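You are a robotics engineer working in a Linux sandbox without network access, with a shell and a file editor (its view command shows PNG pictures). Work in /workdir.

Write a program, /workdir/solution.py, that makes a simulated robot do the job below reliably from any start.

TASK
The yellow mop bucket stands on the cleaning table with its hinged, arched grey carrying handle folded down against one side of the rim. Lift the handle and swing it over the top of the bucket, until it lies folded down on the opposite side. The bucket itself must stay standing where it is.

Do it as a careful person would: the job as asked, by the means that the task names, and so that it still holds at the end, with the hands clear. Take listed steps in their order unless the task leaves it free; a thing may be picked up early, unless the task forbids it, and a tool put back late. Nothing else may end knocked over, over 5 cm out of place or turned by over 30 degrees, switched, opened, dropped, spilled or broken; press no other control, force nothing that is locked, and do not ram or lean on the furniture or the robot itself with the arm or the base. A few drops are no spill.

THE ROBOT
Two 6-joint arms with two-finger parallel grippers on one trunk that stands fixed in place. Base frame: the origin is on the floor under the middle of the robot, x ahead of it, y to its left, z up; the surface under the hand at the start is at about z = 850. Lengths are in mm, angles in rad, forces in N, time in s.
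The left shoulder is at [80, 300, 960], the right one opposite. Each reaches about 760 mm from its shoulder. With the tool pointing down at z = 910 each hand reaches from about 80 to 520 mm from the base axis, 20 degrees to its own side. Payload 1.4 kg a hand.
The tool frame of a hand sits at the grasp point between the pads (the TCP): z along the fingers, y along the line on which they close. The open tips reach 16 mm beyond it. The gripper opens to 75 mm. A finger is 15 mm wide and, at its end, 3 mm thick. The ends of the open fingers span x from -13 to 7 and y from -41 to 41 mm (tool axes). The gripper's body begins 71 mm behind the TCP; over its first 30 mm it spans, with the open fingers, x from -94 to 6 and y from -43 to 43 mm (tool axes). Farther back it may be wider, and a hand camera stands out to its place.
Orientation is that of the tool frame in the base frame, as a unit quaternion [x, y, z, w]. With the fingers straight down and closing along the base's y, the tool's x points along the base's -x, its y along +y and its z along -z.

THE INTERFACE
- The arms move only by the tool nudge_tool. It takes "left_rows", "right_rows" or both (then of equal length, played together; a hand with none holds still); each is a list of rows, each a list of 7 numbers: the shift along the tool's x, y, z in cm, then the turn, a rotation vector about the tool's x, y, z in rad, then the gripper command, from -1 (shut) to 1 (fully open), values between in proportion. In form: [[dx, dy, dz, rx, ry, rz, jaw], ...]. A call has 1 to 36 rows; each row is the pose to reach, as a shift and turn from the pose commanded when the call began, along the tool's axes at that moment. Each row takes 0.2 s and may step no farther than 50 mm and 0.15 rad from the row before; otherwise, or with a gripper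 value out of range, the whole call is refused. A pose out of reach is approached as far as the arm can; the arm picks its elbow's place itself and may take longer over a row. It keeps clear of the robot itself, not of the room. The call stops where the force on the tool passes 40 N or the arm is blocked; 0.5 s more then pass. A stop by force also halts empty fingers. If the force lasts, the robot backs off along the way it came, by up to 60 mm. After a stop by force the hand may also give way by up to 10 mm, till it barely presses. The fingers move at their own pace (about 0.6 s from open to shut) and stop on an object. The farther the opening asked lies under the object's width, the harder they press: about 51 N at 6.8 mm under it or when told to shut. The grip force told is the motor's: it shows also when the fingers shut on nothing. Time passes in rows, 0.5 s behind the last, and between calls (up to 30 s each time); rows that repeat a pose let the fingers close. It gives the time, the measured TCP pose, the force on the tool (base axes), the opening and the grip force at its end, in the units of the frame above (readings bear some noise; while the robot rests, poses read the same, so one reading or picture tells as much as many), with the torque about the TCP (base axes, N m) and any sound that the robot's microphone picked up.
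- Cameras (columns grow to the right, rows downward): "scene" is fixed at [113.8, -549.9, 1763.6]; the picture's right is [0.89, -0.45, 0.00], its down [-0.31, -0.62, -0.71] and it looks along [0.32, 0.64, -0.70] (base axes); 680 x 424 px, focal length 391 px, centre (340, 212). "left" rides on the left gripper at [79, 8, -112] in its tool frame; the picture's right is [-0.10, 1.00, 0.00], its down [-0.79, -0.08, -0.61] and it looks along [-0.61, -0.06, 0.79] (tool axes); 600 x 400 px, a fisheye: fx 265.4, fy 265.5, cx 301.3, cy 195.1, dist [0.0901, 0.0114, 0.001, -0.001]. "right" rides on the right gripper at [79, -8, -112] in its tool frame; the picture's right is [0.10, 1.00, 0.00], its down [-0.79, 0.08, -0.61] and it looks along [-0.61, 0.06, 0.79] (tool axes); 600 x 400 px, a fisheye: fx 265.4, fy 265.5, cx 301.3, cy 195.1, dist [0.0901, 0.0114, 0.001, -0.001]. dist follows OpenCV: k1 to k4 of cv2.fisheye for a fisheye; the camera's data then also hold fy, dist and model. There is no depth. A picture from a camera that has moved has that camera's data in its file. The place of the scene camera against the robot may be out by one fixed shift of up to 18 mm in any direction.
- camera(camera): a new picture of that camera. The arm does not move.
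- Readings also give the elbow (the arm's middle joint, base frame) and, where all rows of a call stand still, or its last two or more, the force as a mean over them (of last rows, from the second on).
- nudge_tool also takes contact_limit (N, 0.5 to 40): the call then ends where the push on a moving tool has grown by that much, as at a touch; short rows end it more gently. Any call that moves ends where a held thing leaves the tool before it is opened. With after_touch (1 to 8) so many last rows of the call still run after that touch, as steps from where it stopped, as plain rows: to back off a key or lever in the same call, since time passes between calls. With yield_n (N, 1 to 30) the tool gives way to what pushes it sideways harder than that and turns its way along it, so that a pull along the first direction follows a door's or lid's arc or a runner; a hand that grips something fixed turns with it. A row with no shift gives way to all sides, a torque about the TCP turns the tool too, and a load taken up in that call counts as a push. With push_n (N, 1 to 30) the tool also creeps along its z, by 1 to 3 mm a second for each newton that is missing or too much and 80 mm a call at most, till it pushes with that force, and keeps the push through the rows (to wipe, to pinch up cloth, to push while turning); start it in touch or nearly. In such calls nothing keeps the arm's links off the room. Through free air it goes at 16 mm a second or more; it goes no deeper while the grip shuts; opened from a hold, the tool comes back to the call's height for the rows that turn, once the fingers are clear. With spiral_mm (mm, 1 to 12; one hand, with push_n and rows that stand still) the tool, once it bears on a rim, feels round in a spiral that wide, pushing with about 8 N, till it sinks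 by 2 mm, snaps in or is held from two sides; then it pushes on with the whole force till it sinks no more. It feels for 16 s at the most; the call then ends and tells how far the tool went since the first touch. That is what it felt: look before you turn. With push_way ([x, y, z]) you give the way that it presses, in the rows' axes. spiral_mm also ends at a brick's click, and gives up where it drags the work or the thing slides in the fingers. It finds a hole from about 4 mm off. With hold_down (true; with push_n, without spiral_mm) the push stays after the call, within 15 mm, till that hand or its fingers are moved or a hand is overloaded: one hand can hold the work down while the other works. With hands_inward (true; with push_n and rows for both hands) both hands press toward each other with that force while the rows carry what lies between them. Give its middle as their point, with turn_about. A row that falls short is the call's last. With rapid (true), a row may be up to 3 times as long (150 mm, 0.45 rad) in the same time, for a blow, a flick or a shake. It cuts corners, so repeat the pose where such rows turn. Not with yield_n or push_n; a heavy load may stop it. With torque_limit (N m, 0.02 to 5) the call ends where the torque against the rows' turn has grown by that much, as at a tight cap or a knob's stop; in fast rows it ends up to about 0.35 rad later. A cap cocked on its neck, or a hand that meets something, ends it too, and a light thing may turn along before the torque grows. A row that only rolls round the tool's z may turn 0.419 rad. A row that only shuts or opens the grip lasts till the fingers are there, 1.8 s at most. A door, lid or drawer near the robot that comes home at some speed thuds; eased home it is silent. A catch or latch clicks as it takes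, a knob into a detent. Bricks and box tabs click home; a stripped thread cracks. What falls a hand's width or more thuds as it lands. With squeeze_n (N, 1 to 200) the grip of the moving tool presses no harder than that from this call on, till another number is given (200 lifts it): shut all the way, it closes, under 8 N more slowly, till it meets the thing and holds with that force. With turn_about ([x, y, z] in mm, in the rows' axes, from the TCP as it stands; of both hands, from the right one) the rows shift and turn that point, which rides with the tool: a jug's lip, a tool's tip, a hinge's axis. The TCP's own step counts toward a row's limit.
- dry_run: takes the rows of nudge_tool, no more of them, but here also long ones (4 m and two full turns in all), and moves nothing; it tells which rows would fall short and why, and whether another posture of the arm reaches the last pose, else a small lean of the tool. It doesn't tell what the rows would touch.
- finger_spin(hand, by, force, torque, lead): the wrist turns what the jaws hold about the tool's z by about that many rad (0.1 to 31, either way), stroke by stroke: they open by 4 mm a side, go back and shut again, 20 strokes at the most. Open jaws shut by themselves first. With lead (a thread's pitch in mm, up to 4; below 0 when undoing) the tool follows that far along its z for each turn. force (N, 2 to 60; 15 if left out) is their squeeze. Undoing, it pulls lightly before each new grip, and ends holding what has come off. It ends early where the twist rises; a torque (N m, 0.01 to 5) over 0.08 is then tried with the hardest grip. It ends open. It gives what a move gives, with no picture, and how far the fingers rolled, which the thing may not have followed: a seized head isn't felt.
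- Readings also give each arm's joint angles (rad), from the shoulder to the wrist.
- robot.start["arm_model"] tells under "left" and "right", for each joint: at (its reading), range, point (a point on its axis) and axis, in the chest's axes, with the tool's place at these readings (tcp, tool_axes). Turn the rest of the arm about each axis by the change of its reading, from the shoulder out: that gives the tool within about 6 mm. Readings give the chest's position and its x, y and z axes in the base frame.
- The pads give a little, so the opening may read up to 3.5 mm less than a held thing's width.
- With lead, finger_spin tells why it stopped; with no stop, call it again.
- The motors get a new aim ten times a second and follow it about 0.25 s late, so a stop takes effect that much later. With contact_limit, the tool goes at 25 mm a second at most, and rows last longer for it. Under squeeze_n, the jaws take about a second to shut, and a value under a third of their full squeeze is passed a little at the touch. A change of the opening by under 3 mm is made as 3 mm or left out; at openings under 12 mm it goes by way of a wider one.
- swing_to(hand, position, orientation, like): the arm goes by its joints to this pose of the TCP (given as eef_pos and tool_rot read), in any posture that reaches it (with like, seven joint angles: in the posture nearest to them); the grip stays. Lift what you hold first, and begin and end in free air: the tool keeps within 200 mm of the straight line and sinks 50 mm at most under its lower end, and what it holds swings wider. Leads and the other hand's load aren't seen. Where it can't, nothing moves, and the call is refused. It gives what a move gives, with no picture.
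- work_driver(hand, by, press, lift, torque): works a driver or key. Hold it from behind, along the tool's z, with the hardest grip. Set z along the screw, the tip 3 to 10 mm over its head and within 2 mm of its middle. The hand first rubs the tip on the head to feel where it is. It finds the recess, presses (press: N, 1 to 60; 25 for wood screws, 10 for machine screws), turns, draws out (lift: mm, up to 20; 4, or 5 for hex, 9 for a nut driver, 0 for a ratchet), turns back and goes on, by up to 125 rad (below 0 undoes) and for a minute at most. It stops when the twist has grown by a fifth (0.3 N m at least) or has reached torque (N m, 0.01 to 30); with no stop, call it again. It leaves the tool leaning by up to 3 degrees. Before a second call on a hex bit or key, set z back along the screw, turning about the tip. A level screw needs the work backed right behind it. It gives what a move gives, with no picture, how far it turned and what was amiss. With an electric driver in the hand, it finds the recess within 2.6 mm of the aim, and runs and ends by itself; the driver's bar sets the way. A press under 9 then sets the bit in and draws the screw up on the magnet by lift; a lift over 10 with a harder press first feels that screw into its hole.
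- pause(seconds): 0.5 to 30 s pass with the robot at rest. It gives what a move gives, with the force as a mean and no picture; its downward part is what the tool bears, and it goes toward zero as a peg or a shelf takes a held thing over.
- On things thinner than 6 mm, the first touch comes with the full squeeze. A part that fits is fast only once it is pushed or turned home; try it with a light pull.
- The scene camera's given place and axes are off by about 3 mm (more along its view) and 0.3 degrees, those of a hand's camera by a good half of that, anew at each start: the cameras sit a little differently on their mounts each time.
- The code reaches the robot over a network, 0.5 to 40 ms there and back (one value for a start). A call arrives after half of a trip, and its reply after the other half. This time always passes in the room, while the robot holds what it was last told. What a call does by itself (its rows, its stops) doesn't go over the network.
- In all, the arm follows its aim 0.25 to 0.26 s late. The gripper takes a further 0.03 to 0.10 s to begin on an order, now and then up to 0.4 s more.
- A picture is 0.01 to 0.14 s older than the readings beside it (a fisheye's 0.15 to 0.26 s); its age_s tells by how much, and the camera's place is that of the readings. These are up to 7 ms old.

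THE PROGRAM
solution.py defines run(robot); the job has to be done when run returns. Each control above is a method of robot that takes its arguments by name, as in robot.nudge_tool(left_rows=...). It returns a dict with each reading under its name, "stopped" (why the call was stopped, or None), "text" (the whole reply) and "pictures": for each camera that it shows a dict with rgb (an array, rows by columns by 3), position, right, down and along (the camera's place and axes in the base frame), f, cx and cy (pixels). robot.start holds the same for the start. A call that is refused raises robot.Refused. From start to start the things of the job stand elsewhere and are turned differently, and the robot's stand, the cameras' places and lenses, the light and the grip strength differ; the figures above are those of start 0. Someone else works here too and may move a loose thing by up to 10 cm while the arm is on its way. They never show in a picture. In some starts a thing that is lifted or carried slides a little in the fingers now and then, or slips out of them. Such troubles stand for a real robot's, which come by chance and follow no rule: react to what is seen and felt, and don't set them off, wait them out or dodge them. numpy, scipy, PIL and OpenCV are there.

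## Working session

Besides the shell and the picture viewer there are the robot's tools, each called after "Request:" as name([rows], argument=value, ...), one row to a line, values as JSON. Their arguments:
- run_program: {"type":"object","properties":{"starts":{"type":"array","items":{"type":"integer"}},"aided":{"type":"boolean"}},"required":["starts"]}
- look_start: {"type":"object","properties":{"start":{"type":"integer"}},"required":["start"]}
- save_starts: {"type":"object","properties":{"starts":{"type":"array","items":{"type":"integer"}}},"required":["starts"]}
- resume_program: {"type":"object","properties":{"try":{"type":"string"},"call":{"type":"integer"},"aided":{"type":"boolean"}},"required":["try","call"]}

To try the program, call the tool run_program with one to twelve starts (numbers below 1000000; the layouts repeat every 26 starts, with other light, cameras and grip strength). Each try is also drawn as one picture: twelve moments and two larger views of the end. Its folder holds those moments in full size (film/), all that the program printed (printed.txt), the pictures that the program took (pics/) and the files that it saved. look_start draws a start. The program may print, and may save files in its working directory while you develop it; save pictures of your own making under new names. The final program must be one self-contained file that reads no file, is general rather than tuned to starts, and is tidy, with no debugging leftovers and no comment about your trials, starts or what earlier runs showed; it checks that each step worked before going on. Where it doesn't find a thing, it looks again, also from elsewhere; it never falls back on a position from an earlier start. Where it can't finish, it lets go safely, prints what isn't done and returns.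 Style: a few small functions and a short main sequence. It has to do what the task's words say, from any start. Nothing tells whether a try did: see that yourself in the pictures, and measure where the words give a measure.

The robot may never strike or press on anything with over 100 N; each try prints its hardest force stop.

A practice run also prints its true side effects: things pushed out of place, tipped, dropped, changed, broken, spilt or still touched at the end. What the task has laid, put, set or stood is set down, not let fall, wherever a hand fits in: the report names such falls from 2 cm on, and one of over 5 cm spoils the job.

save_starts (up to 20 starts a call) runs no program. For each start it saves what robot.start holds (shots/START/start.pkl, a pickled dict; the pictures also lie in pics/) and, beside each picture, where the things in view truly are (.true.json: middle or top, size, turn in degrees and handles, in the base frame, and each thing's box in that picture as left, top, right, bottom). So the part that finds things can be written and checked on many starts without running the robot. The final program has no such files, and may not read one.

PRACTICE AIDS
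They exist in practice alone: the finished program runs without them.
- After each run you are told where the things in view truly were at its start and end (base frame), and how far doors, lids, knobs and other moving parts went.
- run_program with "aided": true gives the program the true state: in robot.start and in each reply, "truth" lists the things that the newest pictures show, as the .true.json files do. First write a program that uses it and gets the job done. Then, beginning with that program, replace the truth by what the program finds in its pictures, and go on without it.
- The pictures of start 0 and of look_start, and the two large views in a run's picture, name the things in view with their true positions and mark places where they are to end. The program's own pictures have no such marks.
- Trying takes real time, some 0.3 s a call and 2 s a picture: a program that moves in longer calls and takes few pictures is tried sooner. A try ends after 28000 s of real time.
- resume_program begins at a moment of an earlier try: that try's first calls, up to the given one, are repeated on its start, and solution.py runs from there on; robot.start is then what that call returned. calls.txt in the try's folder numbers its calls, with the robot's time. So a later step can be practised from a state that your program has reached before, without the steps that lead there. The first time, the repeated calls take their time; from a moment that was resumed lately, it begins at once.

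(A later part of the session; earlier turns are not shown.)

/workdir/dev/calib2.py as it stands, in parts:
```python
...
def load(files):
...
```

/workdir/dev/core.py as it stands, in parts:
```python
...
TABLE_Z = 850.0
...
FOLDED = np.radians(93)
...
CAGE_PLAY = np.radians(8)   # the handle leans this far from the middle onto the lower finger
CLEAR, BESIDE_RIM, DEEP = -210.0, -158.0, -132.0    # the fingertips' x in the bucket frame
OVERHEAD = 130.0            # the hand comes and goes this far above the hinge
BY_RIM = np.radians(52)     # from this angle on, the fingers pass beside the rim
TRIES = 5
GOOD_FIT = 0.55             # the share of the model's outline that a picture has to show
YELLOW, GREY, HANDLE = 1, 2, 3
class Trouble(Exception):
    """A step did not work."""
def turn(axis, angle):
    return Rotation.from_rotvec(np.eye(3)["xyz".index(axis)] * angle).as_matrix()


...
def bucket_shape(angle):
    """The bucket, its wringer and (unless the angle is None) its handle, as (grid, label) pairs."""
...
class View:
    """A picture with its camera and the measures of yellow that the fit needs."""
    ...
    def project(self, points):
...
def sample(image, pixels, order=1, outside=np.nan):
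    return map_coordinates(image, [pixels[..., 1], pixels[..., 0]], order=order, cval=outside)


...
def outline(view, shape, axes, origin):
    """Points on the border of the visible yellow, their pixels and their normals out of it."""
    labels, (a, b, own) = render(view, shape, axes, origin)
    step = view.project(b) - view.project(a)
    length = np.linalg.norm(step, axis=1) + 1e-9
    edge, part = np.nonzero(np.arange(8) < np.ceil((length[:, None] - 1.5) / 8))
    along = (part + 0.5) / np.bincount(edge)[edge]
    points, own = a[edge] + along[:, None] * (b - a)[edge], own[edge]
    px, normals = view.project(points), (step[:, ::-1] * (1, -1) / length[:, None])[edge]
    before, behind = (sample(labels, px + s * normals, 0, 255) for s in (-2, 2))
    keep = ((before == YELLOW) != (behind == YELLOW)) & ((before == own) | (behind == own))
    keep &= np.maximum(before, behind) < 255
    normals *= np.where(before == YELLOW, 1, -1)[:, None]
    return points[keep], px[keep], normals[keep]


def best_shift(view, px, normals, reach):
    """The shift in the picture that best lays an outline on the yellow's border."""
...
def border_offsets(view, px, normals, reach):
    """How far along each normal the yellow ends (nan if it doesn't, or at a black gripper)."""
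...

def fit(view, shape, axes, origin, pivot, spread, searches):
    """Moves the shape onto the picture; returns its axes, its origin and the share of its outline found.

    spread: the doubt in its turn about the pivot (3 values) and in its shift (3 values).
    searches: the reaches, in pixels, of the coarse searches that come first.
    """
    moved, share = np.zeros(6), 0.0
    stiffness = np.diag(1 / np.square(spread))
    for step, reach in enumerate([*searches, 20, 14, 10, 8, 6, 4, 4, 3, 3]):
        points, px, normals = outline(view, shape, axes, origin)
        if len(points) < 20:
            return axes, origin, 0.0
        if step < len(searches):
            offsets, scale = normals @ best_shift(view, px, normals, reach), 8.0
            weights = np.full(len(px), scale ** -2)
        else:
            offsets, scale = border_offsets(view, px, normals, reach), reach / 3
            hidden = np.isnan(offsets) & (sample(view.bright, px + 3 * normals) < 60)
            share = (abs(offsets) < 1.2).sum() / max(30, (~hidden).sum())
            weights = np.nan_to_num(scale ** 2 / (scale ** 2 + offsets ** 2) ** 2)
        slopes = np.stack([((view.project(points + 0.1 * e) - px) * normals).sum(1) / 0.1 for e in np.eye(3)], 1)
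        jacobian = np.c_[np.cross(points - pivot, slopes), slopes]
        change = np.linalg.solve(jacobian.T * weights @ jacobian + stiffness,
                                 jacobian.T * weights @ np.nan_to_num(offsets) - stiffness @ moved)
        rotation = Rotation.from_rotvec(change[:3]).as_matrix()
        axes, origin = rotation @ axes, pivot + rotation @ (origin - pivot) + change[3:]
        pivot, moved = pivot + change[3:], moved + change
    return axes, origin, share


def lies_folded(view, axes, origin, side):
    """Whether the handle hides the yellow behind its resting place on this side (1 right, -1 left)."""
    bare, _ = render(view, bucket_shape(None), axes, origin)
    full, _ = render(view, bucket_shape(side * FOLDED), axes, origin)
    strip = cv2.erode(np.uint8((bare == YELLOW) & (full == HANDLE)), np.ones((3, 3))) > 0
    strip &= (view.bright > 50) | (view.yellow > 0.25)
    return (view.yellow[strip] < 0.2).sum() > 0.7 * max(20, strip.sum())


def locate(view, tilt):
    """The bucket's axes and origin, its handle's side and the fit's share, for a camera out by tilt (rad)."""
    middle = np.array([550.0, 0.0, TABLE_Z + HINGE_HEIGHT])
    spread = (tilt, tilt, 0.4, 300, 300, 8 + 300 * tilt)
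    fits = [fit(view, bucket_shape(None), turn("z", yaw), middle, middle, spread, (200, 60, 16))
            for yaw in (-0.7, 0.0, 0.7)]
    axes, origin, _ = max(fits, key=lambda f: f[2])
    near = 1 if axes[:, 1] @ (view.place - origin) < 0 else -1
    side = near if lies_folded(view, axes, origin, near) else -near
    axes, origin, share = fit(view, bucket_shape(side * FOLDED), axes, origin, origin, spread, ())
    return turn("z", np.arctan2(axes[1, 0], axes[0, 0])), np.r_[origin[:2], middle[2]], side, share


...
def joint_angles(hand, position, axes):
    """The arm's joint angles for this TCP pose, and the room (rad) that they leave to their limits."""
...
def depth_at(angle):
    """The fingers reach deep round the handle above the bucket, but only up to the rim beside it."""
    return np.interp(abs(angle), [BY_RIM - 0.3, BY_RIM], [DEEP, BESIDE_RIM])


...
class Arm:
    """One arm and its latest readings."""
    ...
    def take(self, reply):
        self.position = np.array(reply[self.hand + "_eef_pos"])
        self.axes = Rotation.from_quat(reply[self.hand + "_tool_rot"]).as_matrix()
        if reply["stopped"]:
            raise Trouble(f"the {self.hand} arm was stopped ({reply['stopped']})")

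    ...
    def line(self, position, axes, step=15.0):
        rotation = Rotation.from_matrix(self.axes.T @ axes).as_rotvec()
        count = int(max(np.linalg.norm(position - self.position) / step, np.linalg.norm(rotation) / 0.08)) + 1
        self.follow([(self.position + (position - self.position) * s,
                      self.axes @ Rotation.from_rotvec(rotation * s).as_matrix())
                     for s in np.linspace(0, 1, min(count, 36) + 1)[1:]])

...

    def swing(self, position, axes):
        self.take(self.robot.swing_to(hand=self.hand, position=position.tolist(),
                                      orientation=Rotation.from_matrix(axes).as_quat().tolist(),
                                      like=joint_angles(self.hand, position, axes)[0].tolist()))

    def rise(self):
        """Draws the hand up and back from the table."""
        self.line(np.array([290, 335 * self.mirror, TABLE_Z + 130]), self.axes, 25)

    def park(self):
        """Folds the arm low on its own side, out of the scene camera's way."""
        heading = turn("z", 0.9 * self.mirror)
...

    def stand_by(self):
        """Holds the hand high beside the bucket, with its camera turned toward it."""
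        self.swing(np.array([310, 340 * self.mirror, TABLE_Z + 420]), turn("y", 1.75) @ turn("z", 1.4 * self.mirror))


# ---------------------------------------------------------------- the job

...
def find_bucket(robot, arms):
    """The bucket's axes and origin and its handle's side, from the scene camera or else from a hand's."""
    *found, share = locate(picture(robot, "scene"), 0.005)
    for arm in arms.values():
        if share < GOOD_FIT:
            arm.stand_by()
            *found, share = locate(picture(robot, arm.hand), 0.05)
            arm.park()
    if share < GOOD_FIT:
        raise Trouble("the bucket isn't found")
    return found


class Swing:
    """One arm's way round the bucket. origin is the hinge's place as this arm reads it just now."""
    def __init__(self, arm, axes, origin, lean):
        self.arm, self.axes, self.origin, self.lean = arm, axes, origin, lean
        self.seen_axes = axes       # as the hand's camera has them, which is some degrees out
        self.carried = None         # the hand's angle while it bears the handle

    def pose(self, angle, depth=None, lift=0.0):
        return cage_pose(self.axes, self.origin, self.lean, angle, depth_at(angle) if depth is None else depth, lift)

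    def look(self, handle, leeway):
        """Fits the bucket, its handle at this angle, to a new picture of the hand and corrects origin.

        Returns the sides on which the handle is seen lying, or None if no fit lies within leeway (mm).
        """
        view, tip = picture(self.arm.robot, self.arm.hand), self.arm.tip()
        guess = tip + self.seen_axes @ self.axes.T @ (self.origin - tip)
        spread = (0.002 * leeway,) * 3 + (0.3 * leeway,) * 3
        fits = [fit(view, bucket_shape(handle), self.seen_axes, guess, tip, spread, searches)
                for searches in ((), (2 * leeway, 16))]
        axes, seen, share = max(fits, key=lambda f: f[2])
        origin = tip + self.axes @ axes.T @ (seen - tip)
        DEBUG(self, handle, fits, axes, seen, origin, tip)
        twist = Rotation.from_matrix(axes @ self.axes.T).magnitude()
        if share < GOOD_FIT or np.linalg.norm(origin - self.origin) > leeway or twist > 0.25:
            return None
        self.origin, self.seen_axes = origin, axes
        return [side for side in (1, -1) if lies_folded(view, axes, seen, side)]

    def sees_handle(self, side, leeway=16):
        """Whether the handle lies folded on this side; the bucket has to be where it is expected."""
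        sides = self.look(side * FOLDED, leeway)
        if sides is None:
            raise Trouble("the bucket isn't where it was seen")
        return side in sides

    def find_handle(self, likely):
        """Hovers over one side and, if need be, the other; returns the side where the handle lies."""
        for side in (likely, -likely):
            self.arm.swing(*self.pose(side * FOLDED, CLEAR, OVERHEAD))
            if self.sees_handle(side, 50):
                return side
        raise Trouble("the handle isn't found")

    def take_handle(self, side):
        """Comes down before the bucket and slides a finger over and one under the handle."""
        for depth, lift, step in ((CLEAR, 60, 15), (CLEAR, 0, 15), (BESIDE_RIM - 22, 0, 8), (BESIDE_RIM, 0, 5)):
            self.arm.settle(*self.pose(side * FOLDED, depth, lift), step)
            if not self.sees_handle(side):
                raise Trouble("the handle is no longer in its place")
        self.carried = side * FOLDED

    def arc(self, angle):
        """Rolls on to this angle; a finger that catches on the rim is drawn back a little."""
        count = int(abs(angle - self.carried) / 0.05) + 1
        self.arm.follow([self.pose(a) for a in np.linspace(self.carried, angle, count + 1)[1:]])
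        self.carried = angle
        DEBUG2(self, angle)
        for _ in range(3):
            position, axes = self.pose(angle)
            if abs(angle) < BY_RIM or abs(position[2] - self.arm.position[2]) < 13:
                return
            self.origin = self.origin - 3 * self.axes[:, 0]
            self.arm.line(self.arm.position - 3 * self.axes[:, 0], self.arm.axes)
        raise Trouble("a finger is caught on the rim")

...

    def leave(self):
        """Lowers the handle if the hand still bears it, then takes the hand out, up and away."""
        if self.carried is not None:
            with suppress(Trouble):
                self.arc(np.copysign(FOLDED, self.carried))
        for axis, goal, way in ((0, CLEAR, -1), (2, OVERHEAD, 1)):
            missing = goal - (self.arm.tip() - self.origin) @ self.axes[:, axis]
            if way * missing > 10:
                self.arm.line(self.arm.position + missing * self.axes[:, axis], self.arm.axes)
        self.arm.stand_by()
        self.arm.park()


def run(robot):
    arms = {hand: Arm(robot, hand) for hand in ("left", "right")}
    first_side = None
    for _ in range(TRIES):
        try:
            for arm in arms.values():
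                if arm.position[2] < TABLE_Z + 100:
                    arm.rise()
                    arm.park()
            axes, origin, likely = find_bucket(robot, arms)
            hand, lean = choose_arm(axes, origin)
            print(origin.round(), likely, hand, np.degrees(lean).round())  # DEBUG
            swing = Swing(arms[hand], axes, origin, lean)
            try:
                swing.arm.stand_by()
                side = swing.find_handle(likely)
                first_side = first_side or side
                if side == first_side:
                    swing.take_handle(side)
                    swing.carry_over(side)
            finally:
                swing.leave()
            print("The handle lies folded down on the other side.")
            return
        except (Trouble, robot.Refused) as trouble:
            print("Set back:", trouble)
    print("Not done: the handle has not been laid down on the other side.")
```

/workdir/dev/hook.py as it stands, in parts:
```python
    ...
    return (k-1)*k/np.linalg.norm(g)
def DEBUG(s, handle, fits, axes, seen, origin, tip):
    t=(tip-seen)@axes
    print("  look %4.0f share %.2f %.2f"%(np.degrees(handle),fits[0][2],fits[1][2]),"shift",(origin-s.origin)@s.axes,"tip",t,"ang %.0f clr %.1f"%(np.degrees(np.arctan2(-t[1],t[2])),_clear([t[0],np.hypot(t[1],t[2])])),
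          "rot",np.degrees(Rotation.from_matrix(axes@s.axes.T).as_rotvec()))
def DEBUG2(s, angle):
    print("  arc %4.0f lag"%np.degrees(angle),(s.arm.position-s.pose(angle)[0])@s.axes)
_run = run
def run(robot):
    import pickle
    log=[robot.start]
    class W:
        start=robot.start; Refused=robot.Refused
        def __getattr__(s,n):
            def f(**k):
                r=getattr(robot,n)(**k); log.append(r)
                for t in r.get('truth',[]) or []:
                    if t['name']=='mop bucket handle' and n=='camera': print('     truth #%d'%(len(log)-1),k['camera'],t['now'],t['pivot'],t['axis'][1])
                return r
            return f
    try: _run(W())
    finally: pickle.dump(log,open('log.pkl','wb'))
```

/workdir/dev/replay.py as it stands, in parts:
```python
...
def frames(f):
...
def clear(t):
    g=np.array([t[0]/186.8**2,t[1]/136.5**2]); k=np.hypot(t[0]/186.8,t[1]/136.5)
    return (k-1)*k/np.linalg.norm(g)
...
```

```bash
cd /workdir/dev && cat core.py > ../solution.py && cat >> ../solution.py <<'E'

def run(robot):
    a=Arm(robot,'right'); p0,R0=a.position.copy(),a.axes.copy()
    T=turn("y", 1.75) @ turn("z", -1.4)
    def go(name,p,R,like=True):
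        k=dict(like=joint_angles('right',np.array(p,float),R)[0].tolist()) if like else {}
        try:
            r=robot.swing_to(hand='right',position=list(map(float,p)),orientation=Rotation.from_matrix(R).as_quat().tolist(),**k); a.take(r); print(name,'ok',r['clock'],r['right_joint angles'])
        except robot.Refused as e: print(name,'refused',e); return
        try: a.swing(p0,R0); print('   back ok')
        except robot.Refused as e: print('   back refused'); a.line(p0,R0)
    go('standby',(310,-340,1270),T)
    go('standby nolike',(310,-340,1270),T,False)
    go('up 30',p0+(0,0,30),R0)
    go('half',(380,-100,1270),R0)
    go('roll0',(310,-340,1270),turn('y',1.75))
    go('old park',(350,-545,1250),turn('z',-.7)@turn('y',np.pi/2))
    go('further out',(380,-340,1270),T)
    go('standby',(310,-340,1270),T)
E
```

```text
(no output)
```

Request:
resume_program(try="runs/007_start4", call=53, aided=true)

```text
start 4: the program ran to its end; ended at 65 s after 13 calls; force stops 0; side effects: none; picture: runs/008_start4/film.png
truly, at the start (base frame, mm): mop bucket handle middle [541.0, -14.0, 1091.0], turned to 93.0 degrees (shut 93.0, open -93.0); sponge middle [490.0, 450.0, 866.0]; mop bucket middle [519.0, 76.0, 995.0], turned 14.0 degrees; spray bottle middle [690.0, -200.0, 985.0], turned -90.0 degrees; water jug middle [730.0, 400.0, 922.0], turned -90.0 degrees; spray bottle trigger middle [690.0, -163.0, 1075.0], turned to -0.0 degrees (shut 0.0, open 20.0)
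truly, at the end (base frame, mm): mop bucket handle middle [497.0, 166.0, 1091.0], turned to -93.0 degrees (shut 93.0, open -93.0); sponge middle [490.0, 450.0, 866.0]; mop bucket middle [519.0, 76.0, 995.0], turned 14.0 degrees
truly, parts that move: mop bucket handle turns from 93 (shut) to -93 (open) degrees: 93 at the start, -93 to 93 on the way, -93 at the end; spray bottle trigger turns from 0 (shut) to 20 (open) degrees: -0 at the start, -0 to -0 on the way, -0 at the end
standby refused it found no way there; nothing moved
standby nolike refused it found no way there; nothing moved
up 30 ok 51.1 [1.422, 0.265, 0.0, 1.422, -0.124, 2.756, -1.618]
   back ok
half ok 53.0 [0.944, -0.346, 0.0, 1.904, -0.019, 2.276, -1.63]
   back ok
roll0 ok 56.0 [-0.382, -0.648, 0.0, 1.621, 0.778, 1.206, -0.079]
   back ok
old park ok 60.0 [-0.7, -0.438, 0.0, 1.857, 0.145, 1.578, -0.01]
   back ok
further out ok 63.7 [0.023, -0.579, 0.0, 1.806, 0.508, 1.599, -1.405]
   back ok
standby refused it found no way there; nothing moved
```

```bash
cd /workdir/dev && python3 - <<'E'
s=open('core.py').read()
s=s.replace('''    """Points on the border of the visible yellow, their pixels and their normals out of it."""''','''    """Points on the border of the visible yellow, their labels, pixels and normals out of the yellow."""''')
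s=s.replace("return points[keep], px[keep], normals[keep]","return points[keep], own[keep], px[keep], normals[keep]")
a=s.index("def fit("); b=s.index("def lies_folded")
s=s[:a]+'''def fit(view, axes, origin, angle, pivot, spread, searches):
    """Moves the model onto the picture; returns its axes, its origin and the share of its outline found.

    spread: the doubt in its turn about the pivot (3 values), its shift (3) and its handle's angle (1).
    searches: the reaches, in pixels, of the coarse searches that come first.
    """
    moved, share = np.zeros(7), 0.0
    stiffness = np.diag(1 / np.square(spread))
    for step, reach in enumerate([*searches, 20, 14, 10, 8, 6, 4, 4, 3, 3]):
        shape = bucket_shape(None if angle is None else angle + moved[6])
        points, labels, px, normals = outline(view, shape, axes, origin)
        if len(points) < 20:
            return axes, origin, 0.0
        if step < len(searches):
            offsets, scale = normals @ best_shift(view, px, normals, reach), 8.0
            weights = np.full(len(px), scale ** -2)
        else:
            offsets, scale = border_offsets(view, px, normals, reach), reach / 3
            hidden = np.isnan(offsets) & (sample(view.bright, px + 3 * normals) < 60)
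            share = (abs(offsets) < 1.2).sum() / max(30, (~hidden).sum())
            weights = np.nan_to_num(scale ** 2 / (scale ** 2 + offsets ** 2) ** 2)
        slopes = np.stack([((view.project(points + 0.1 * e) - px) * normals).sum(1) / 0.1 for e in np.eye(3)], 1)
        swung = np.cross(points - origin, slopes) @ axes[:, 0] * (labels == HANDLE)
        jacobian = np.c_[np.cross(points - pivot, slopes), slopes, swung]
        change = np.linalg.solve(jacobian.T * weights @ jacobian + stiffness,
                                 jacobian.T * weights @ np.nan_to_num(offsets) - stiffness @ moved)
        rotation = Rotation.from_rotvec(change[:3]).as_matrix()
        axes, origin = rotation @ axes, pivot + rotation @ (origin - pivot) + change[3:6]
        pivot, moved = pivot + change[3:6], moved + change
    fit.angle = None if angle is None else angle + moved[6]  # DEBUG
    return axes, origin, share


'''+s[b:]
s=s.replace("spread = (tilt, tilt, 0.4, 300, 300, 8 + 300 * tilt)","spread = (tilt, tilt, 0.4, 300, 300, 8 + 300 * tilt, 0.002)")
s=s.replace('fit(view, bucket_shape(None), turn("z", yaw), middle, middle,','fit(view, turn("z", yaw), middle, None, middle,')
s=s.replace("fit(view, bucket_shape(side * FOLDED), axes, origin, origin,","fit(view, axes, origin, side * FOLDED, origin,")
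s=s.replace("spread = (0.002 * leeway,) * 3 + (0.3 * leeway,) * 3","spread = (0.002 * leeway,) * 3 + (0.3 * leeway,) * 3 + (0.002 if self.carried is None else 0.05,)")
s=s.replace("fit(view, bucket_shape(handle), self.seen_axes, guess, tip,","fit(view, self.seen_axes, guess, handle, tip,")
a=s.index("    def swing(self"); b=s.index("    def rise(")
s=s[:a]+'''    def swing(self, position, axes):
        """A long move through free air: by the joints, or else in a straight line."""
        try:
            self.take(self.robot.swing_to(hand=self.hand, position=position.tolist(),
                                          orientation=Rotation.from_matrix(axes).as_quat().tolist(),
                                          like=joint_angles(self.hand, position, axes)[0].tolist()))
        except self.robot.Refused:
            print("REFUSED swing")  # DEBUG
            self.line(position, axes)

'''+s[b:]
a=s.index("    def stand_by("); b=s.index("# ---------------------------------------------------------------- the job")
s=s[:a]+'''    def stand_by(self, roll=0.0):
        """Holds the hand high on its own side; a roll turns its camera toward the bucket."""
        axes = turn("y", 1.7) @ turn("z", roll * self.mirror)
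        self.swing(np.array([380, 340 * self.mirror, TABLE_Z + 430]), axes)


'''+s[b:]
s=s.replace("""            arm.stand_by()
            *found""","""            arm.stand_by(1.4)
            *found""")
s=s.replace("""            self.arm.swing(*self.pose(side * FOLDED, CLEAR, OVERHEAD))
""","""            self.arm.stand_by()
            self.arm.swing(*self.pose(side * FOLDED, CLEAR, OVERHEAD))
""").replace("                swing.arm.stand_by()\n","")
open('core.py','w').write(s)
E
cat > replay2.py <<'E'
import sys,pickle,glob
from replay import *
cfgs={'A .032/4.8 fix':(.032,4.8,.002),'B .032/4.8':(.032,4.8,.05),'C .012/2':(.012,2,.05),'D .006/1':(.006,1,.05),'E .003/1':(.003,1,.05)}
for f in sys.argv[1:]:
    print(f); first=True; prev={}
    for k,c,tip,R,h in frames(f):
        A=turn('z',np.arctan2(h['axis'][1],h['axis'][0])); o=np.array(h['pivot']); v=View(c); th=np.radians(h['now']); out=''
        for n,sp in cfgs.items():
            if first: a,oo,sh=fit(v,A,o,th,tip,(.06,)*3+(12,)*3+(.002,),(72,24))
            else:
                dR,dt=prev[n]; t=(tip-o-dt)@A; ha=np.arctan2(-t[1],t[2]); carried=t[0]>-170
                g=np.clip(ha+np.sign(ha)*.14,-FOLDED,FOLDED) if carried else th
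                if n[0]=='A': g=th
                a,oo,sh=fit(v,dR@A,tip+dR@(o+dt-tip),g,tip,(sp[0],)*3+(sp[1],)*3+(sp[2] if carried else .002,),())
            t=(tip-oo)@a; dt=tip-A@t-o
            if sh>.5 or first: prev[n]=(a@A.T,dt)
            d=dt@A
            out+=' | %.2f %5.1f %5.1f %5.1f rz%4.1f c%5.1f e%4.1f'%(sh,*d,np.degrees(Rotation.from_matrix(a@A.T).as_rotvec())[2],clear(np.array([t[0],np.hypot(t[1],t[2])])),np.degrees(fit.angle-th))
        first=False
        print('%2d %4.0f'%(k,h['now']),out)
E
python3 replay2.py ../runs/007_start18 ../runs/007_start7 > /tmp/a.txt & python3 replay2.py ../runs/007_start21 > /tmp/b.txt; wait; cat /tmp/a.txt /tmp/b.txt
```

```text
../runs/007_start18
 8   93  | 0.81  -2.4  -6.9  14.2 rz 1.4 c 80.9 e-0.0 | 0.81  -2.4  -6.9  14.2 rz 1.4 c 80.9 e-0.0 | 0.81  -2.4  -6.9  14.2 rz 1.4 c 80.9 e-0.0 | 0.81  -2.4  -6.9  14.2 rz 1.4 c 80.9 e-0.0 | 0.81  -2.4  -6.9  14.2 rz 1.4 c 80.9 e-0.0
12   93  | 0.93  -6.1  -7.1  18.0 rz 1.2 c 52.6 e-0.0 | 0.93  -6.1  -7.1  18.0 rz 1.2 c 52.6 e-0.0 | 0.92  -5.1  -8.0  17.9 rz 1.4 c 53.0 e-0.0 | 0.89  -3.7  -8.0  17.5 rz 1.3 c 54.2 e 0.0 | 0.82  -3.5  -8.7  17.3 rz 1.3 c 54.1 e 0.0
15   93  | 0.87  -8.5  -4.8  17.4 rz 1.4 c 45.5 e-0.0 | 0.87  -8.5  -4.8  17.4 rz 1.4 c 45.5 e-0.0 | 0.87  -6.8  -6.8  17.5 rz 1.9 c 45.8 e-0.0 | 0.80  -5.4  -7.3  17.7 rz 1.9 c 46.7 e 0.0 | 0.63  -3.9  -7.0  17.6 rz 1.5 c 48.1 e 0.0
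18   93  | 0.92  -5.7  -6.0  19.7 rz 1.4 c 23.8 e-0.1 | 0.92  -5.7  -6.0  19.7 rz 1.4 c 23.8 e-0.1 | 0.91  -5.1  -6.7  19.6 rz 1.6 c 23.8 e-0.1 | 0.92  -4.7  -7.3  19.6 rz 1.8 c 23.8 e-0.1 | 0.94  -4.9  -6.8  19.6 rz 1.6 c 23.9 e-0.1
21   93  | 0.95  -5.0  -6.6  18.5 rz 1.5 c  4.9 e-0.1 | 0.93  -6.1  -5.8  18.3 rz 1.2 c  4.7 e-0.3 | 0.92  -5.3  -6.6  18.4 rz 1.5 c  4.7 e-0.2 | 0.93  -4.5  -7.2  18.4 rz 1.7 c  4.9 e-0.1 | 0.92  -4.6  -6.9  18.4 rz 1.5 c  5.0 e-0.1
23   92  | 0.89  -4.6  -5.1  20.3 rz 1.3 c  2.5 e 0.0 | 0.91  -6.5  -3.9  20.0 rz 1.0 c  1.9 e-1.1 | 0.86  -4.1  -5.6  20.3 rz 1.5 c  2.4 e 0.3 | 0.88  -4.1  -6.4  20.0 rz 1.8 c  1.9 e 0.2 | 0.85  -4.6  -6.1  19.8 rz 1.6 c  1.7 e 0.0
25   74  | 0.94  -6.1  -0.5  19.9 rz-0.4 c 10.6 e-0.0 | 0.93  -7.3  -0.4  19.7 rz-0.3 c  9.8 e-0.1 | 0.89  -4.6  -2.9  19.5 rz 0.8 c 10.3 e-1.3 | 0.86  -3.9  -5.4  19.5 rz 1.8 c  9.3 e-3.0 | 0.86  -4.4  -5.0  19.3 rz 1.6 c  9.2 e-2.8
27   55  | 0.99  -7.2   0.9  19.3 rz-0.1 c  9.2 e 0.0 | 0.96  -8.1   1.7  19.3 rz-0.4 c  9.0 e 1.8 | 0.82  -4.7  -1.4  19.5 rz 0.7 c  9.8 e 0.6 | 0.92  -3.6  -4.3  19.3 rz 2.0 c  9.2 e 1.5 | 0.76  -4.0  -3.4  19.4 rz 1.7 c  9.4 e 1.2
29   28  | 0.93  -9.5   3.1  18.0 rz 0.4 c -8.7 e 0.0 | 0.93  -9.5   3.6  18.0 rz 0.2 c -8.6 e 2.0 | 0.88  -6.1   0.9  18.4 rz 0.8 c -7.6 e-0.3 | 0.75  -3.3  -2.6  18.4 rz 2.3 c -6.8 e-2.0 | 0.79  -3.4  -1.3  18.2 rz 1.8 c -6.4 e-1.5
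31   -1  | 0.53 -10.5   4.5  16.1 rz 0.6 c-10.1 e 0.0 | 0.44  -9.9   5.0  16.6 rz 1.7 c-10.1 e-12.1 | 0.28  -8.2   2.9  18.6 rz 0.3 c-10.5 e-14.5 | 0.25  -3.3  -3.0  19.1 rz 2.3 c -7.0 e-17.0 | 0.23  -3.5  -1.5  19.0 rz 1.8 c -7.3 e-16.0
33  -37  | 0.41  -7.7   7.3  15.1 rz 0.1 c-12.3 e 0.0 | 0.37  -9.1   5.6  16.1 rz 0.9 c-13.2 e-5.7 | 0.03  -6.0   0.9  16.7 rz 0.8 c -9.6 e-7.6 | 0.00  -3.3  -2.6  18.4 rz 2.3 c -7.2 e-9.6 | 0.00  -3.4  -1.3  18.2 rz 1.8 c -7.8 e-8.8
35  -52  | 0.57 -11.5   4.1  10.7 rz-0.4 c -6.1 e 0.0 | 0.39 -10.2   5.5  15.0 rz 1.1 c -8.1 e-4.7 | 0.00  -6.1   0.9  18.4 rz 0.8 c -4.4 e-6.9 | 0.00  -3.3  -2.6  18.4 rz 2.3 c -0.4 e-8.5 | 0.00  -3.4  -1.3  18.2 rz 1.8 c -1.2 e-7.8
37  -62  | 0.83  -7.3   6.8   7.8 rz 0.5 c  7.4 e 0.0 | 0.62  -9.8   6.2  13.3 rz-0.4 c  3.6 e-3.1 | 0.38 -10.1   5.3  18.0 rz 1.1 c  2.2 e-5.3 | 0.01  -3.2  -2.8  18.7 rz 2.3 c 11.7 e-4.7 | 0.00  -3.4  -1.3  18.2 rz 1.8 c 10.8 e-6.0
39  -73  | 0.85  -8.6   3.9   7.2 rz 0.4 c  5.6 e 0.0 | 0.79  -8.9   2.9   7.7 rz 0.5 c  5.8 e-0.8 | 0.37  -9.2   4.4  15.4 rz 0.9 c  2.5 e-6.8 | 0.00  -3.3  -2.6  18.4 rz 2.3 c 10.6 e-6.7 | 0.00  -3.4  -1.3  18.2 rz 1.8 c  9.7 e-6.3
41  -82  | 0.82  -5.1   5.6   8.4 rz-0.1 c  5.5 e 0.0 | 0.81  -8.4   2.4   8.3 rz 1.3 c  5.4 e-0.3 | 0.35  -8.3   3.4  16.9 rz 0.8 c  3.3 e-9.5 | 0.00  -3.3  -2.6  18.4 rz 2.3 c 10.8 e-6.6 | 0.00  -3.4  -1.3  18.2 rz 1.8 c  9.8 e-6.4
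43  -89  | 0.85  -5.8   4.9   7.1 rz-1.0 c  6.8 e-0.0 | 0.85  -9.2   1.6   7.3 rz 1.1 c  6.9 e-0.6 | 0.31  -8.3   3.4  18.1 rz 0.8 c  5.3 e-4.2 | 0.00  -3.3  -2.6  18.4 rz 2.3 c 13.1 e-4.2 | 0.00  -3.4  -1.3  18.2 rz 1.8 c 12.0 e-4.2
45  -93  | 0.87  -7.3   3.1   6.4 rz-0.6 c  5.2 e-0.0 | 0.89 -10.0  -0.1   6.6 rz 1.8 c  5.7 e-0.8 | 0.30  -8.4   3.0  17.9 rz 0.7 c  5.1 e 0.0 | 0.00  -3.3  -2.6  18.4 rz 2.3 c 12.7 e 0.0 | 0.00  -3.4  -1.3  18.2 rz 1.8 c 11.6 e 0.0
50  -93  | 0.86 -10.9   3.7   7.1 rz 0.1 c 42.4 e-0.0 | 0.94 -14.0  -1.6   7.2 rz 2.0 c 42.8 e-0.0 | 0.24  -7.9   3.8  18.1 rz 1.4 c 45.6 e 0.0 | 0.00  -3.3  -2.6  18.4 rz 2.3 c 52.9 e 0.0 | 0.00  -3.4  -1.3  18.2 rz 1.8 c 52.0 e 0.0
../runs/007_start7
 8   93  | 0.76  10.9  -5.3  -5.7 rz 1.1 c108.9 e-0.0 | 0.76  10.9  -5.3  -5.7 rz 1.1 c108.9 e-0.0 | 0.76  10.9  -5.3  -5.7 rz 1.1 c108.9 e-0.0 | 0.76  10.9  -5.3  -5.7 rz 1.1 c108.9 e-0.0 | 0.76  10.9  -5.3  -5.7 rz 1.1 c108.9 e-0.0
10   93  | 0.90   9.2  -7.1  -4.4 rz 1.5 c 55.4 e 0.0 | 0.90   9.2  -7.1  -4.4 rz 1.5 c 55.4 e 0.0 | 0.87   9.3  -6.5  -4.6 rz 1.3 c 55.7 e 0.0 | 0.83  10.1  -6.5  -5.1 rz 1.0 c 56.6 e 0.0 | 0.61  10.2  -7.3  -6.0 rz 1.0 c 56.6 e 0.0
15   93  | 0.85  10.0  -6.9  -1.9 rz 1.9 c 47.3 e 0.0 | 0.85  10.0  -6.9  -1.9 rz 1.9 c 47.3 e 0.0 | 0.82   8.6  -5.9  -2.3 rz 1.7 c 46.7 e 0.0 | 0.79   8.3  -5.7  -2.5 rz 1.6 c 46.5 e 0.0 | 0.46   9.8  -6.5  -3.4 rz 1.1 c 47.3 e 0.0
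18   93  | 0.81  11.3  -6.7  -2.8 rz 2.0 c 23.2 e 0.0 | 0.81  11.3  -6.7  -2.8 rz 2.0 c 23.2 e 0.0 | 0.86   9.8  -5.3  -3.0 rz 1.5 c 22.9 e 0.0 | 0.84   9.3  -5.2  -3.1 rz 1.6 c 22.6 e 0.0 | 0.45   9.9  -6.5  -3.4 rz 1.1 c 22.2 e-0.0
23   93  | 0.97   8.3  -5.6  -2.5 rz 1.6 c  3.1 e 0.0 | 0.95   8.9  -6.0  -2.3 rz 1.7 c  3.2 e 0.1 | 0.96   8.7  -5.7  -2.3 rz 1.6 c  3.3 e 0.1 | 0.97   8.6  -5.6  -2.3 rz 1.6 c  3.3 e 0.1 | 0.48   9.1  -6.9  -2.4 rz 1.1 c  2.7 e-0.2
25   93  | 0.97   5.8  -2.6  -3.4 rz 1.2 c  4.3 e 0.0 | 0.97   6.3  -2.9  -3.2 rz 1.2 c  4.4 e 0.2 | 0.96   7.3  -3.9  -3.1 rz 1.7 c  4.5 e 0.4 | 0.96   8.3  -4.6  -2.9 rz 1.7 c  4.7 e 0.5 | 0.58   9.3  -7.2  -3.0 rz 1.1 c  3.7 e 0.0
27   76  | 0.91   7.2  -2.5  -2.7 rz 1.3 c  7.4 e 0.0 | 0.94   6.0  -0.8  -2.0 rz 0.4 c  7.4 e 1.0 | 0.92   7.6  -2.4  -2.2 rz 1.0 c  7.7 e 0.5 | 0.94   8.4  -3.3  -2.1 rz 1.5 c  7.7 e 0.3 | 0.50   9.1  -6.1  -1.8 rz 1.1 c  6.5 e 0.4
29   58  | 0.85   4.9  -1.2  -3.3 rz 0.6 c 11.3 e 0.0 | 0.90   5.0  -0.6  -3.1 rz 0.1 c 11.6 e 1.8 | 0.93   6.6  -1.4  -3.0 rz 0.4 c 12.2 e 0.7 | 0.77   8.1  -3.0  -2.9 rz 1.1 c 12.5 e-1.2 | 0.69   9.2  -5.3  -2.6 rz 1.1 c 12.0 e-3.1
31   29  | 0.91   4.6  -2.8  -5.0 rz 1.6 c -7.8 e-0.0 | 0.89   4.6  -2.2  -5.0 rz 1.3 c -7.7 e 2.9 | 0.84   4.7  -2.2  -5.0 rz 1.2 c -7.6 e 3.1 | 0.87   7.5  -3.3  -4.9 rz 1.1 c -6.3 e-0.3 | 0.87   7.6  -4.4  -4.3 rz 0.9 c -7.0 e-2.4
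33   -0  | 0.93   5.5  -3.6  -4.1 rz 2.0 c -9.9 e-0.0 | 0.76   5.1  -4.7  -4.2 rz 2.5 c -9.9 e-12.4 | 0.71   5.4  -3.0  -4.3 rz 1.2 c -9.8 e-12.9 | 0.67   6.0  -3.2  -4.7 rz 1.1 c -9.1 e-13.7 | 0.69   5.5  -3.7  -4.4 rz 0.9 c -9.6 e-14.5
35  -42  | 0.90   6.3  -5.4  -5.3 rz 2.1 c-13.1 e 0.0 | 0.92   6.2  -5.4  -5.3 rz 2.0 c-13.2 e 0.6 | 0.91   6.2  -5.4  -5.3 rz 2.0 c-13.2 e 0.7 | 0.93   6.6  -5.4  -5.4 rz 1.8 c-12.9 e 1.1 | 0.83   5.7  -6.0  -5.3 rz 1.2 c-13.3 e 3.1
37  -52  | 0.91   9.1  -3.9  -3.8 rz 2.6 c -2.4 e 0.0 | 0.91   9.2  -3.7  -3.8 rz 2.5 c -2.5 e 1.0 | 0.88   7.7  -4.6  -4.0 rz 2.3 c -3.0 e 0.3 | 0.78   6.5  -5.2  -4.1 rz 1.9 c -3.5 e 0.5 | 0.79   4.8  -6.2  -4.2 rz 1.4 c -4.1 e 0.9
39  -61  | 0.84   6.5  -5.2  -5.4 rz 2.4 c  4.5 e 0.0 | 0.90  10.2  -2.5  -5.0 rz 2.1 c  5.5 e 1.2 | 0.88   7.5  -4.6  -5.4 rz 2.4 c  4.8 e 0.4 | 0.81   6.4  -4.9  -5.3 rz 2.1 c  4.3 e 0.4 | 0.66   4.6  -5.5  -4.8 rz 1.5 c  3.1 e 0.1
41  -71  | 0.83   5.5  -6.4  -3.7 rz 1.6 c  4.0 e-0.0 | 0.83   6.0  -5.9  -4.0 rz 1.4 c  4.2 e 0.3 | 0.76   7.4  -5.4  -3.9 rz 1.8 c  4.8 e-0.0 | 0.82   6.5  -5.7  -4.1 rz 1.7 c  4.4 e 0.2 | 0.81   5.1  -6.4  -4.2 rz 1.5 c  3.9 e 0.2
43  -80  | 0.83   3.0  -9.1  -3.6 rz 2.4 c  4.2 e 0.1 | 0.88   3.7  -7.5  -4.2 rz 1.2 c  3.8 e 1.0 | 0.82   6.0  -6.1  -4.0 rz 1.2 c  4.5 e 1.0 | 0.81   6.2  -6.0  -4.1 rz 1.4 c  4.6 e 0.9 | 0.83   4.9  -6.8  -4.2 rz 1.4 c  4.2 e 1.0
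45  -88  | 0.73   5.1  -8.1  -3.8 rz 3.3 c  6.1 e 0.0 | 0.71   4.8  -6.6  -3.8 rz 1.7 c  4.8 e 1.3 | 0.69   5.9  -5.6  -3.9 rz 1.3 c  5.0 e 1.1 | 0.70   6.0  -5.7  -3.8 rz 1.4 c  5.2 e 1.0 | 0.68   5.2  -6.6  -3.8 rz 1.4 c  5.2 e 1.3
47  -93  | 0.88   5.8  -9.5  -3.6 rz 3.2 c  6.9 e-0.0 | 0.85   7.0  -8.0  -3.6 rz 2.5 c  6.7 e-0.1 | 0.85   7.9  -6.5  -3.6 rz 1.6 c  6.3 e-0.1 | 0.86   7.5  -6.5  -3.7 rz 1.5 c  6.0 e 0.0 | 0.86   6.7  -6.8  -3.8 rz 1.5 c  5.7 e 0.2
55  -93  | 0.79   4.1  -9.1  -1.5 rz 2.9 c 41.8 e-0.1 | 0.82   4.5  -8.1  -1.5 rz 2.5 c 41.6 e-0.1 | 0.73   6.9  -5.7  -1.7 rz 1.9 c 42.3 e-0.0 | 0.80   6.0  -5.6  -1.9 rz 1.6 c 41.5 e-0.0 | 0.84   5.0  -5.5  -1.9 rz 1.5 c 40.7 e-0.0
../runs/007_start21
 8   93  | 0.84  -8.5  -8.0  10.0 rz-0.6 c 83.0 e-0.0 | 0.84  -8.5  -8.0  10.0 rz-0.6 c 83.0 e-0.0 | 0.84  -8.5  -8.0  10.0 rz-0.6 c 83.0 e-0.0 | 0.84  -8.5  -8.0  10.0 rz-0.6 c 83.0 e-0.0 | 0.84  -8.5  -8.0  10.0 rz-0.6 c 83.0 e-0.0
10   93  | 0.80  -7.1  -7.0   8.2 rz-0.8 c 56.7 e-0.0 | 0.80  -7.1  -7.0   8.2 rz-0.8 c 56.7 e-0.0 | 0.82  -7.8  -7.3   8.5 rz-0.7 c 55.9 e-0.0 | 0.76  -8.1  -7.7   9.0 rz-0.6 c 55.3 e-0.0 | 0.73  -7.8  -7.9   9.0 rz-0.6 c 55.5 e 0.0
12   93  | 0.89  -8.6  -6.4   8.9 rz-0.8 c 46.2 e 0.0 | 0.89  -8.6  -6.4   8.9 rz-0.8 c 46.2 e 0.0 | 0.88  -8.4  -7.0   8.9 rz-0.6 c 46.0 e 0.0 | 0.87  -8.4  -7.4   8.8 rz-0.5 c 45.9 e 0.0 | 0.85  -8.5  -7.2   8.8 rz-0.6 c 45.8 e-0.0
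16   93  | 0.91  -8.3  -5.2  10.1 rz-1.0 c 22.4 e 0.0 | 0.91  -8.3  -5.2  10.1 rz-1.0 c 22.4 e 0.0 | 0.93  -7.6  -6.1  10.1 rz-0.6 c 22.4 e 0.1 | 0.84  -7.8  -6.5  10.1 rz-0.3 c 22.0 e 0.0 | 0.83  -8.0  -6.0  10.1 rz-0.5 c 22.1 e-0.0
19   93  | 0.88  -7.7  -3.9   9.9 rz-1.1 c  5.5 e 0.0 | 0.88  -7.7  -3.9  10.0 rz-1.1 c  5.5 e 0.1 | 0.90  -6.9  -4.9   9.9 rz-0.6 c  5.4 e 0.1 | 0.90  -6.8  -5.5  10.0 rz-0.3 c  5.2 e 0.1 | 0.93  -6.9  -5.0  10.0 rz-0.5 c  5.4 e 0.1
21   93  | 0.83  -8.9  -3.2  10.9 rz-1.4 c  4.5 e 0.0 | 0.82  -9.1  -3.0  10.9 rz-1.4 c  4.5 e 0.0 | 0.80  -7.9  -4.6  10.9 rz-0.6 c  4.3 e-0.0 | 0.79  -7.2  -5.5  10.8 rz-0.3 c  4.2 e 0.0 | 0.78  -7.3  -5.1  10.8 rz-0.5 c  4.3 e 0.1
23   79  | 0.76  -5.6  -5.3  12.4 rz-1.1 c  7.1 e 0.0 | 0.83  -6.3  -4.3  12.4 rz-1.5 c  7.2 e 0.3 | 0.80  -6.4  -4.6  12.5 rz-1.3 c  7.0 e 0.2 | 0.79  -6.8  -5.4  12.4 rz-0.5 c  6.2 e-0.2 | 0.72  -6.9  -5.1  12.4 rz-0.6 c  6.2 e-0.1
25   61  | 0.79  -4.7  -6.5  13.2 rz-0.6 c  8.1 e-0.0 | 0.69  -2.5  -6.3  13.1 rz-1.6 c  9.9 e-0.3 | 0.72  -6.1  -5.1  12.9 rz-1.0 c  8.0 e-0.2 | 0.78  -6.6  -5.5  13.0 rz-0.5 c  7.3 e-0.2 | 0.78  -7.1  -4.9  12.9 rz-0.6 c  7.3 e-0.4
27   32  | 0.92  -7.2  -3.7  15.6 rz-0.6 c-11.7 e-0.0 | 0.93  -7.1  -3.8  15.6 rz-0.6 c-11.7 e-0.1 | 0.92  -7.0  -3.7  15.5 rz-0.7 c-11.5 e-0.0 | 0.97  -6.6  -3.8  15.3 rz-0.5 c-11.2 e-0.2 | 0.82  -6.9  -3.0  15.3 rz-0.6 c-11.1 e 0.2
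29    1  | 0.98  -7.5  -2.9  17.0 rz-1.0 c-13.0 e-0.0 | 0.78  -7.6  -4.4  17.1 rz 0.1 c-12.9 e-14.4 | 0.79  -7.5  -4.2  17.0 rz-0.0 c-12.9 e-13.4 | 0.78  -7.1  -3.9  16.8 rz-0.2 c-12.5 e-12.6 | 0.33  -6.7  -2.3  16.0 rz-0.4 c-11.8 e-11.6
31  -35  | 0.97  -6.3   0.1  17.0 rz-0.7 c -8.0 e-0.0 | 0.97  -6.7  -0.3  17.0 rz-0.7 c -8.1 e-0.6 | 0.93  -6.9  -0.4  17.0 rz-0.7 c -8.2 e-0.9 | 0.77  -7.8  -1.8  16.8 rz-0.3 c -8.1 e-4.1 | 0.34  -8.4  -0.0  16.1 rz-0.5 c -8.6 e-3.8
33  -54  | 0.97  -7.5  -0.1  16.7 rz-0.7 c -8.4 e-0.0 | 0.98  -7.8  -0.4  16.7 rz-0.8 c -8.5 e-0.3 | 0.97  -7.7  -0.3  16.8 rz-0.7 c -8.4 e-0.3 | 0.97  -7.9  -0.4  16.7 rz-0.7 c -8.5 e-0.4 | 0.31  -8.1   0.0  14.0 rz-0.3 c -7.6 e-1.1
35  -59  | 0.95  -9.0   0.5  16.2 rz-1.3 c  2.2 e 0.0 | 0.95  -9.0   0.5  16.2 rz-1.3 c  2.2 e-0.0 | 0.96  -8.5   0.7  16.3 rz-1.2 c  2.4 e-0.0 | 0.97  -8.3   0.7  16.3 rz-1.0 c  2.6 e-0.2 | 0.17  -6.8  -2.5  14.0 rz-0.6 c  6.4 e-4.1
37  -65  | 0.93  -8.1   1.7  15.1 rz-1.4 c  5.8 e-0.0 | 0.94  -7.3   1.8  15.5 rz-1.1 c  6.1 e-0.4 | 0.94  -7.8   1.6  15.4 rz-1.1 c  5.9 e-0.4 | 0.93  -8.1   1.3  15.5 rz-1.0 c  5.8 e-0.6 | 0.13  -6.7  -2.7  13.7 rz-0.6 c  9.8 e-3.7
39  -77  | 0.95 -10.4   1.4  14.4 rz-1.8 c  4.3 e 0.0 | 0.96 -10.3   1.6  14.4 rz-1.9 c  4.3 e 0.2 | 0.96  -9.6   1.9  14.5 rz-1.8 c  4.5 e 0.1 | 0.94  -9.2   1.9  14.6 rz-1.5 c  4.8 e-0.1 | 0.12  -6.6  -2.9  13.6 rz-0.6 c 10.0 e-1.3
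41  -88  | 0.78 -12.8   0.2  14.8 rz-1.8 c  3.0 e 0.0 | 0.80 -12.9   0.2  14.8 rz-1.9 c  3.0 e 0.0 | 0.82 -11.7   1.4  14.8 rz-2.3 c  3.1 e-0.0 | 0.79 -10.9   1.4  14.7 rz-2.0 c  3.7 e-0.3 | 0.13  -6.8  -2.9  14.2 rz-0.6 c  9.6 e-1.7
43  -93  | 0.86 -13.7   0.7  12.2 rz-3.3 c  0.1 e 0.0 | 0.86 -14.9  -0.5  11.8 rz-2.7 c  0.0 e 0.6 | 0.80 -12.1   1.2  13.1 rz-2.6 c  1.0 e-1.1 | 0.76 -11.6   1.1  13.4 rz-2.3 c  1.4 e-1.3 | 0.07  -6.7  -3.2  14.1 rz-0.6 c  7.9 e-3.1
49  -93  | 0.79 -12.2  -1.0  12.0 rz-0.9 c 48.0 e-0.0 | 0.76 -12.6  -2.0  12.0 rz-0.6 c 48.2 e 0.0 | 0.80 -10.7   2.0  11.8 rz-1.9 c 47.9 e 0.0 | 0.76 -11.4   1.8  11.9 rz-1.9 c 47.4 e-0.1 | 0.03  -6.7  -3.1  14.0 rz-0.6 c 53.7 e-0.0
```

```bash
cd /workdir/dev && python3 - <<'E'
import pickle,numpy as np
log=pickle.load(open('../runs/006_start21/log.pkl','rb'))
for k in range(29,44):
    r=log[k]
    if 'clock' in r: print(k,r['left_eef_pos'],r['left_wrist_force'],r['stopped'])
s=open('core.py').read()
a=s.index("    def arc(self"); b=s.index("    def leave(")
s=s[:a]+'''    def angle(self):
        """Where the fingertips are on their arc."""
        _, y, z = (self.arm.tip() - self.origin) @ self.axes
        return np.arctan2(-y, z)

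    def arc(self, goal):
        """Rolls on to this angle in short steps; a finger that catches on the rim is drawn back a little."""
        idle, snags = 0.0, 0
        for _ in range(40):
            angle = self.angle()
            if abs(goal - angle) < 0.03:
                return
            step = np.clip(goal - angle, -ARC_STEP, ARC_STEP)
            self.arm.line(*self.pose(angle + step), 4)
            DEBUG2(self, angle + step)
            idle = idle + step if (self.angle() - angle) / step < 0.2 else 0.0
            if abs(idle) > 2.9 * ARC_STEP:
                if snags == 3:
                    break
                print("SNAG")  # DEBUG
                self.origin = self.origin - 2.5 * self.axes[:, 0]
                self.arm.line(*self.pose(self.angle() - idle), 4)
                idle, snags = 0.0, snags + 1
        raise Trouble("the hand is held up on its arc")

    def carry_over(self, side):
        """Lifts the handle, leads it over the top and lowers it, looking at each station."""
        self.carrying = True
        for station in side * np.radians([84, 75, 66, 57, 40, 15, -18, -36, -48, -57, -64, -71, -79, -86, -93]):
            self.arc(station)
            angle = self.angle()
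            sides = self.look(np.clip(angle + np.sign(angle) * CAGE_PLAY, -FOLDED, FOLDED), 16)
            if sides and np.sign(angle) in sides and 0.6 < abs(angle) < 1.18:
                self.carrying = False
                raise Trouble("the handle isn't on the fingers")
        self.carrying = False
        self.arm.line(*self.pose(-side * FOLDED, CLEAR), 8)
        if not self.sees_handle(-side):
            raise Trouble("the handle isn't lying on the other side")

'''+s[b:]
s=s.replace("        self.carried = side * FOLDED\n","")
s=s.replace("self.carried = None         # the hand's angle while it bears the handle","self.carrying = False")
s=s.replace("(0.002 if self.carried is None else 0.05,)","(0.05 if self.carrying else 0.002,)")
s=s.replace("if self.carried is not None:","if self.carrying:").replace("np.copysign(FOLDED, self.carried)","np.copysign(FOLDED, self.angle())")
s=s.replace("BY_RIM = np.radians(52)     # from this angle on, the fingers pass beside the rim\n","ARC_STEP = 0.08\n")
s=s.replace("[BY_RIM - 0.3, BY_RIM]","np.radians([38, 56])")
open('core.py','w').write(s)
h=open('hook.py').read()
h=h.replace('''def DEBUG(s''','''_out=[]
def note(*a): _out.append(' '.join(map(str,a)))
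_print=print
def print(*a): note(*a); _print(*a)
def DEBUG(s''').replace('print("  look','note("  look').replace('print("  arc','note("  arc').replace("print('     truth","note('     truth")
h=h.replace("finally: pickle.dump(log,open('log.pkl','wb'))","finally: pickle.dump(log,open('log.pkl','wb')); open('notes.txt','w').write('\\n'.join(_out)+'\\n')")
open('hook.py','w').write(h)
E
cat > slip.py <<'E'

def _carry(self, side):
    self.carrying = True
    for station in side * np.radians([84, 75, 66]):
        self.arc(station); self.look(np.clip(self.angle() + side*CAGE_PLAY, -FOLDED, FOLDED), 16)
    a=self.angle()
    for k in range(1,14):
        self.arm.line(*self.pose(a, BESIDE_RIM-1.6*k), 4)
        sides=self.look(self.angle()+side*.1, 16); note('   handle',np.degrees(fit.angle).round(1),sides)
        if sides and side in sides: break
    self.carrying=False
Swing.carry_over=_carry
E
cat core.py slip.py hook.py > ../solution.py
```

```text
29 [441.7, 216.4, 1192.4] [-0.6, 0.7, 1.5] None
31 [433.8, 240.5, 1162.7] [2.4, -0.3, 0.0] None
33 [425.7, 248.8, 1159.4] [1.1, -1.1, 1.2] None
35 [429.1, 256.4, 1147.5] [-1.1, -1.2, 1.6] None
37 [428.4, 260.5, 1144.4] [-2.5, 0.0, 2.9] None
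39 [431.6, 263.5, 1109.3] [-0.2, 1.5, 4.1] None
41 [384.1, 275.2, 1096.4] [3.7, -0.3, 0.2] None
42 [381.7, 275.0, 1096.6] [0.5, -1.9, -5.0] None
43 [383.4, 275.9, 1105.0] [0.9, -1.8, -2.8] None
```

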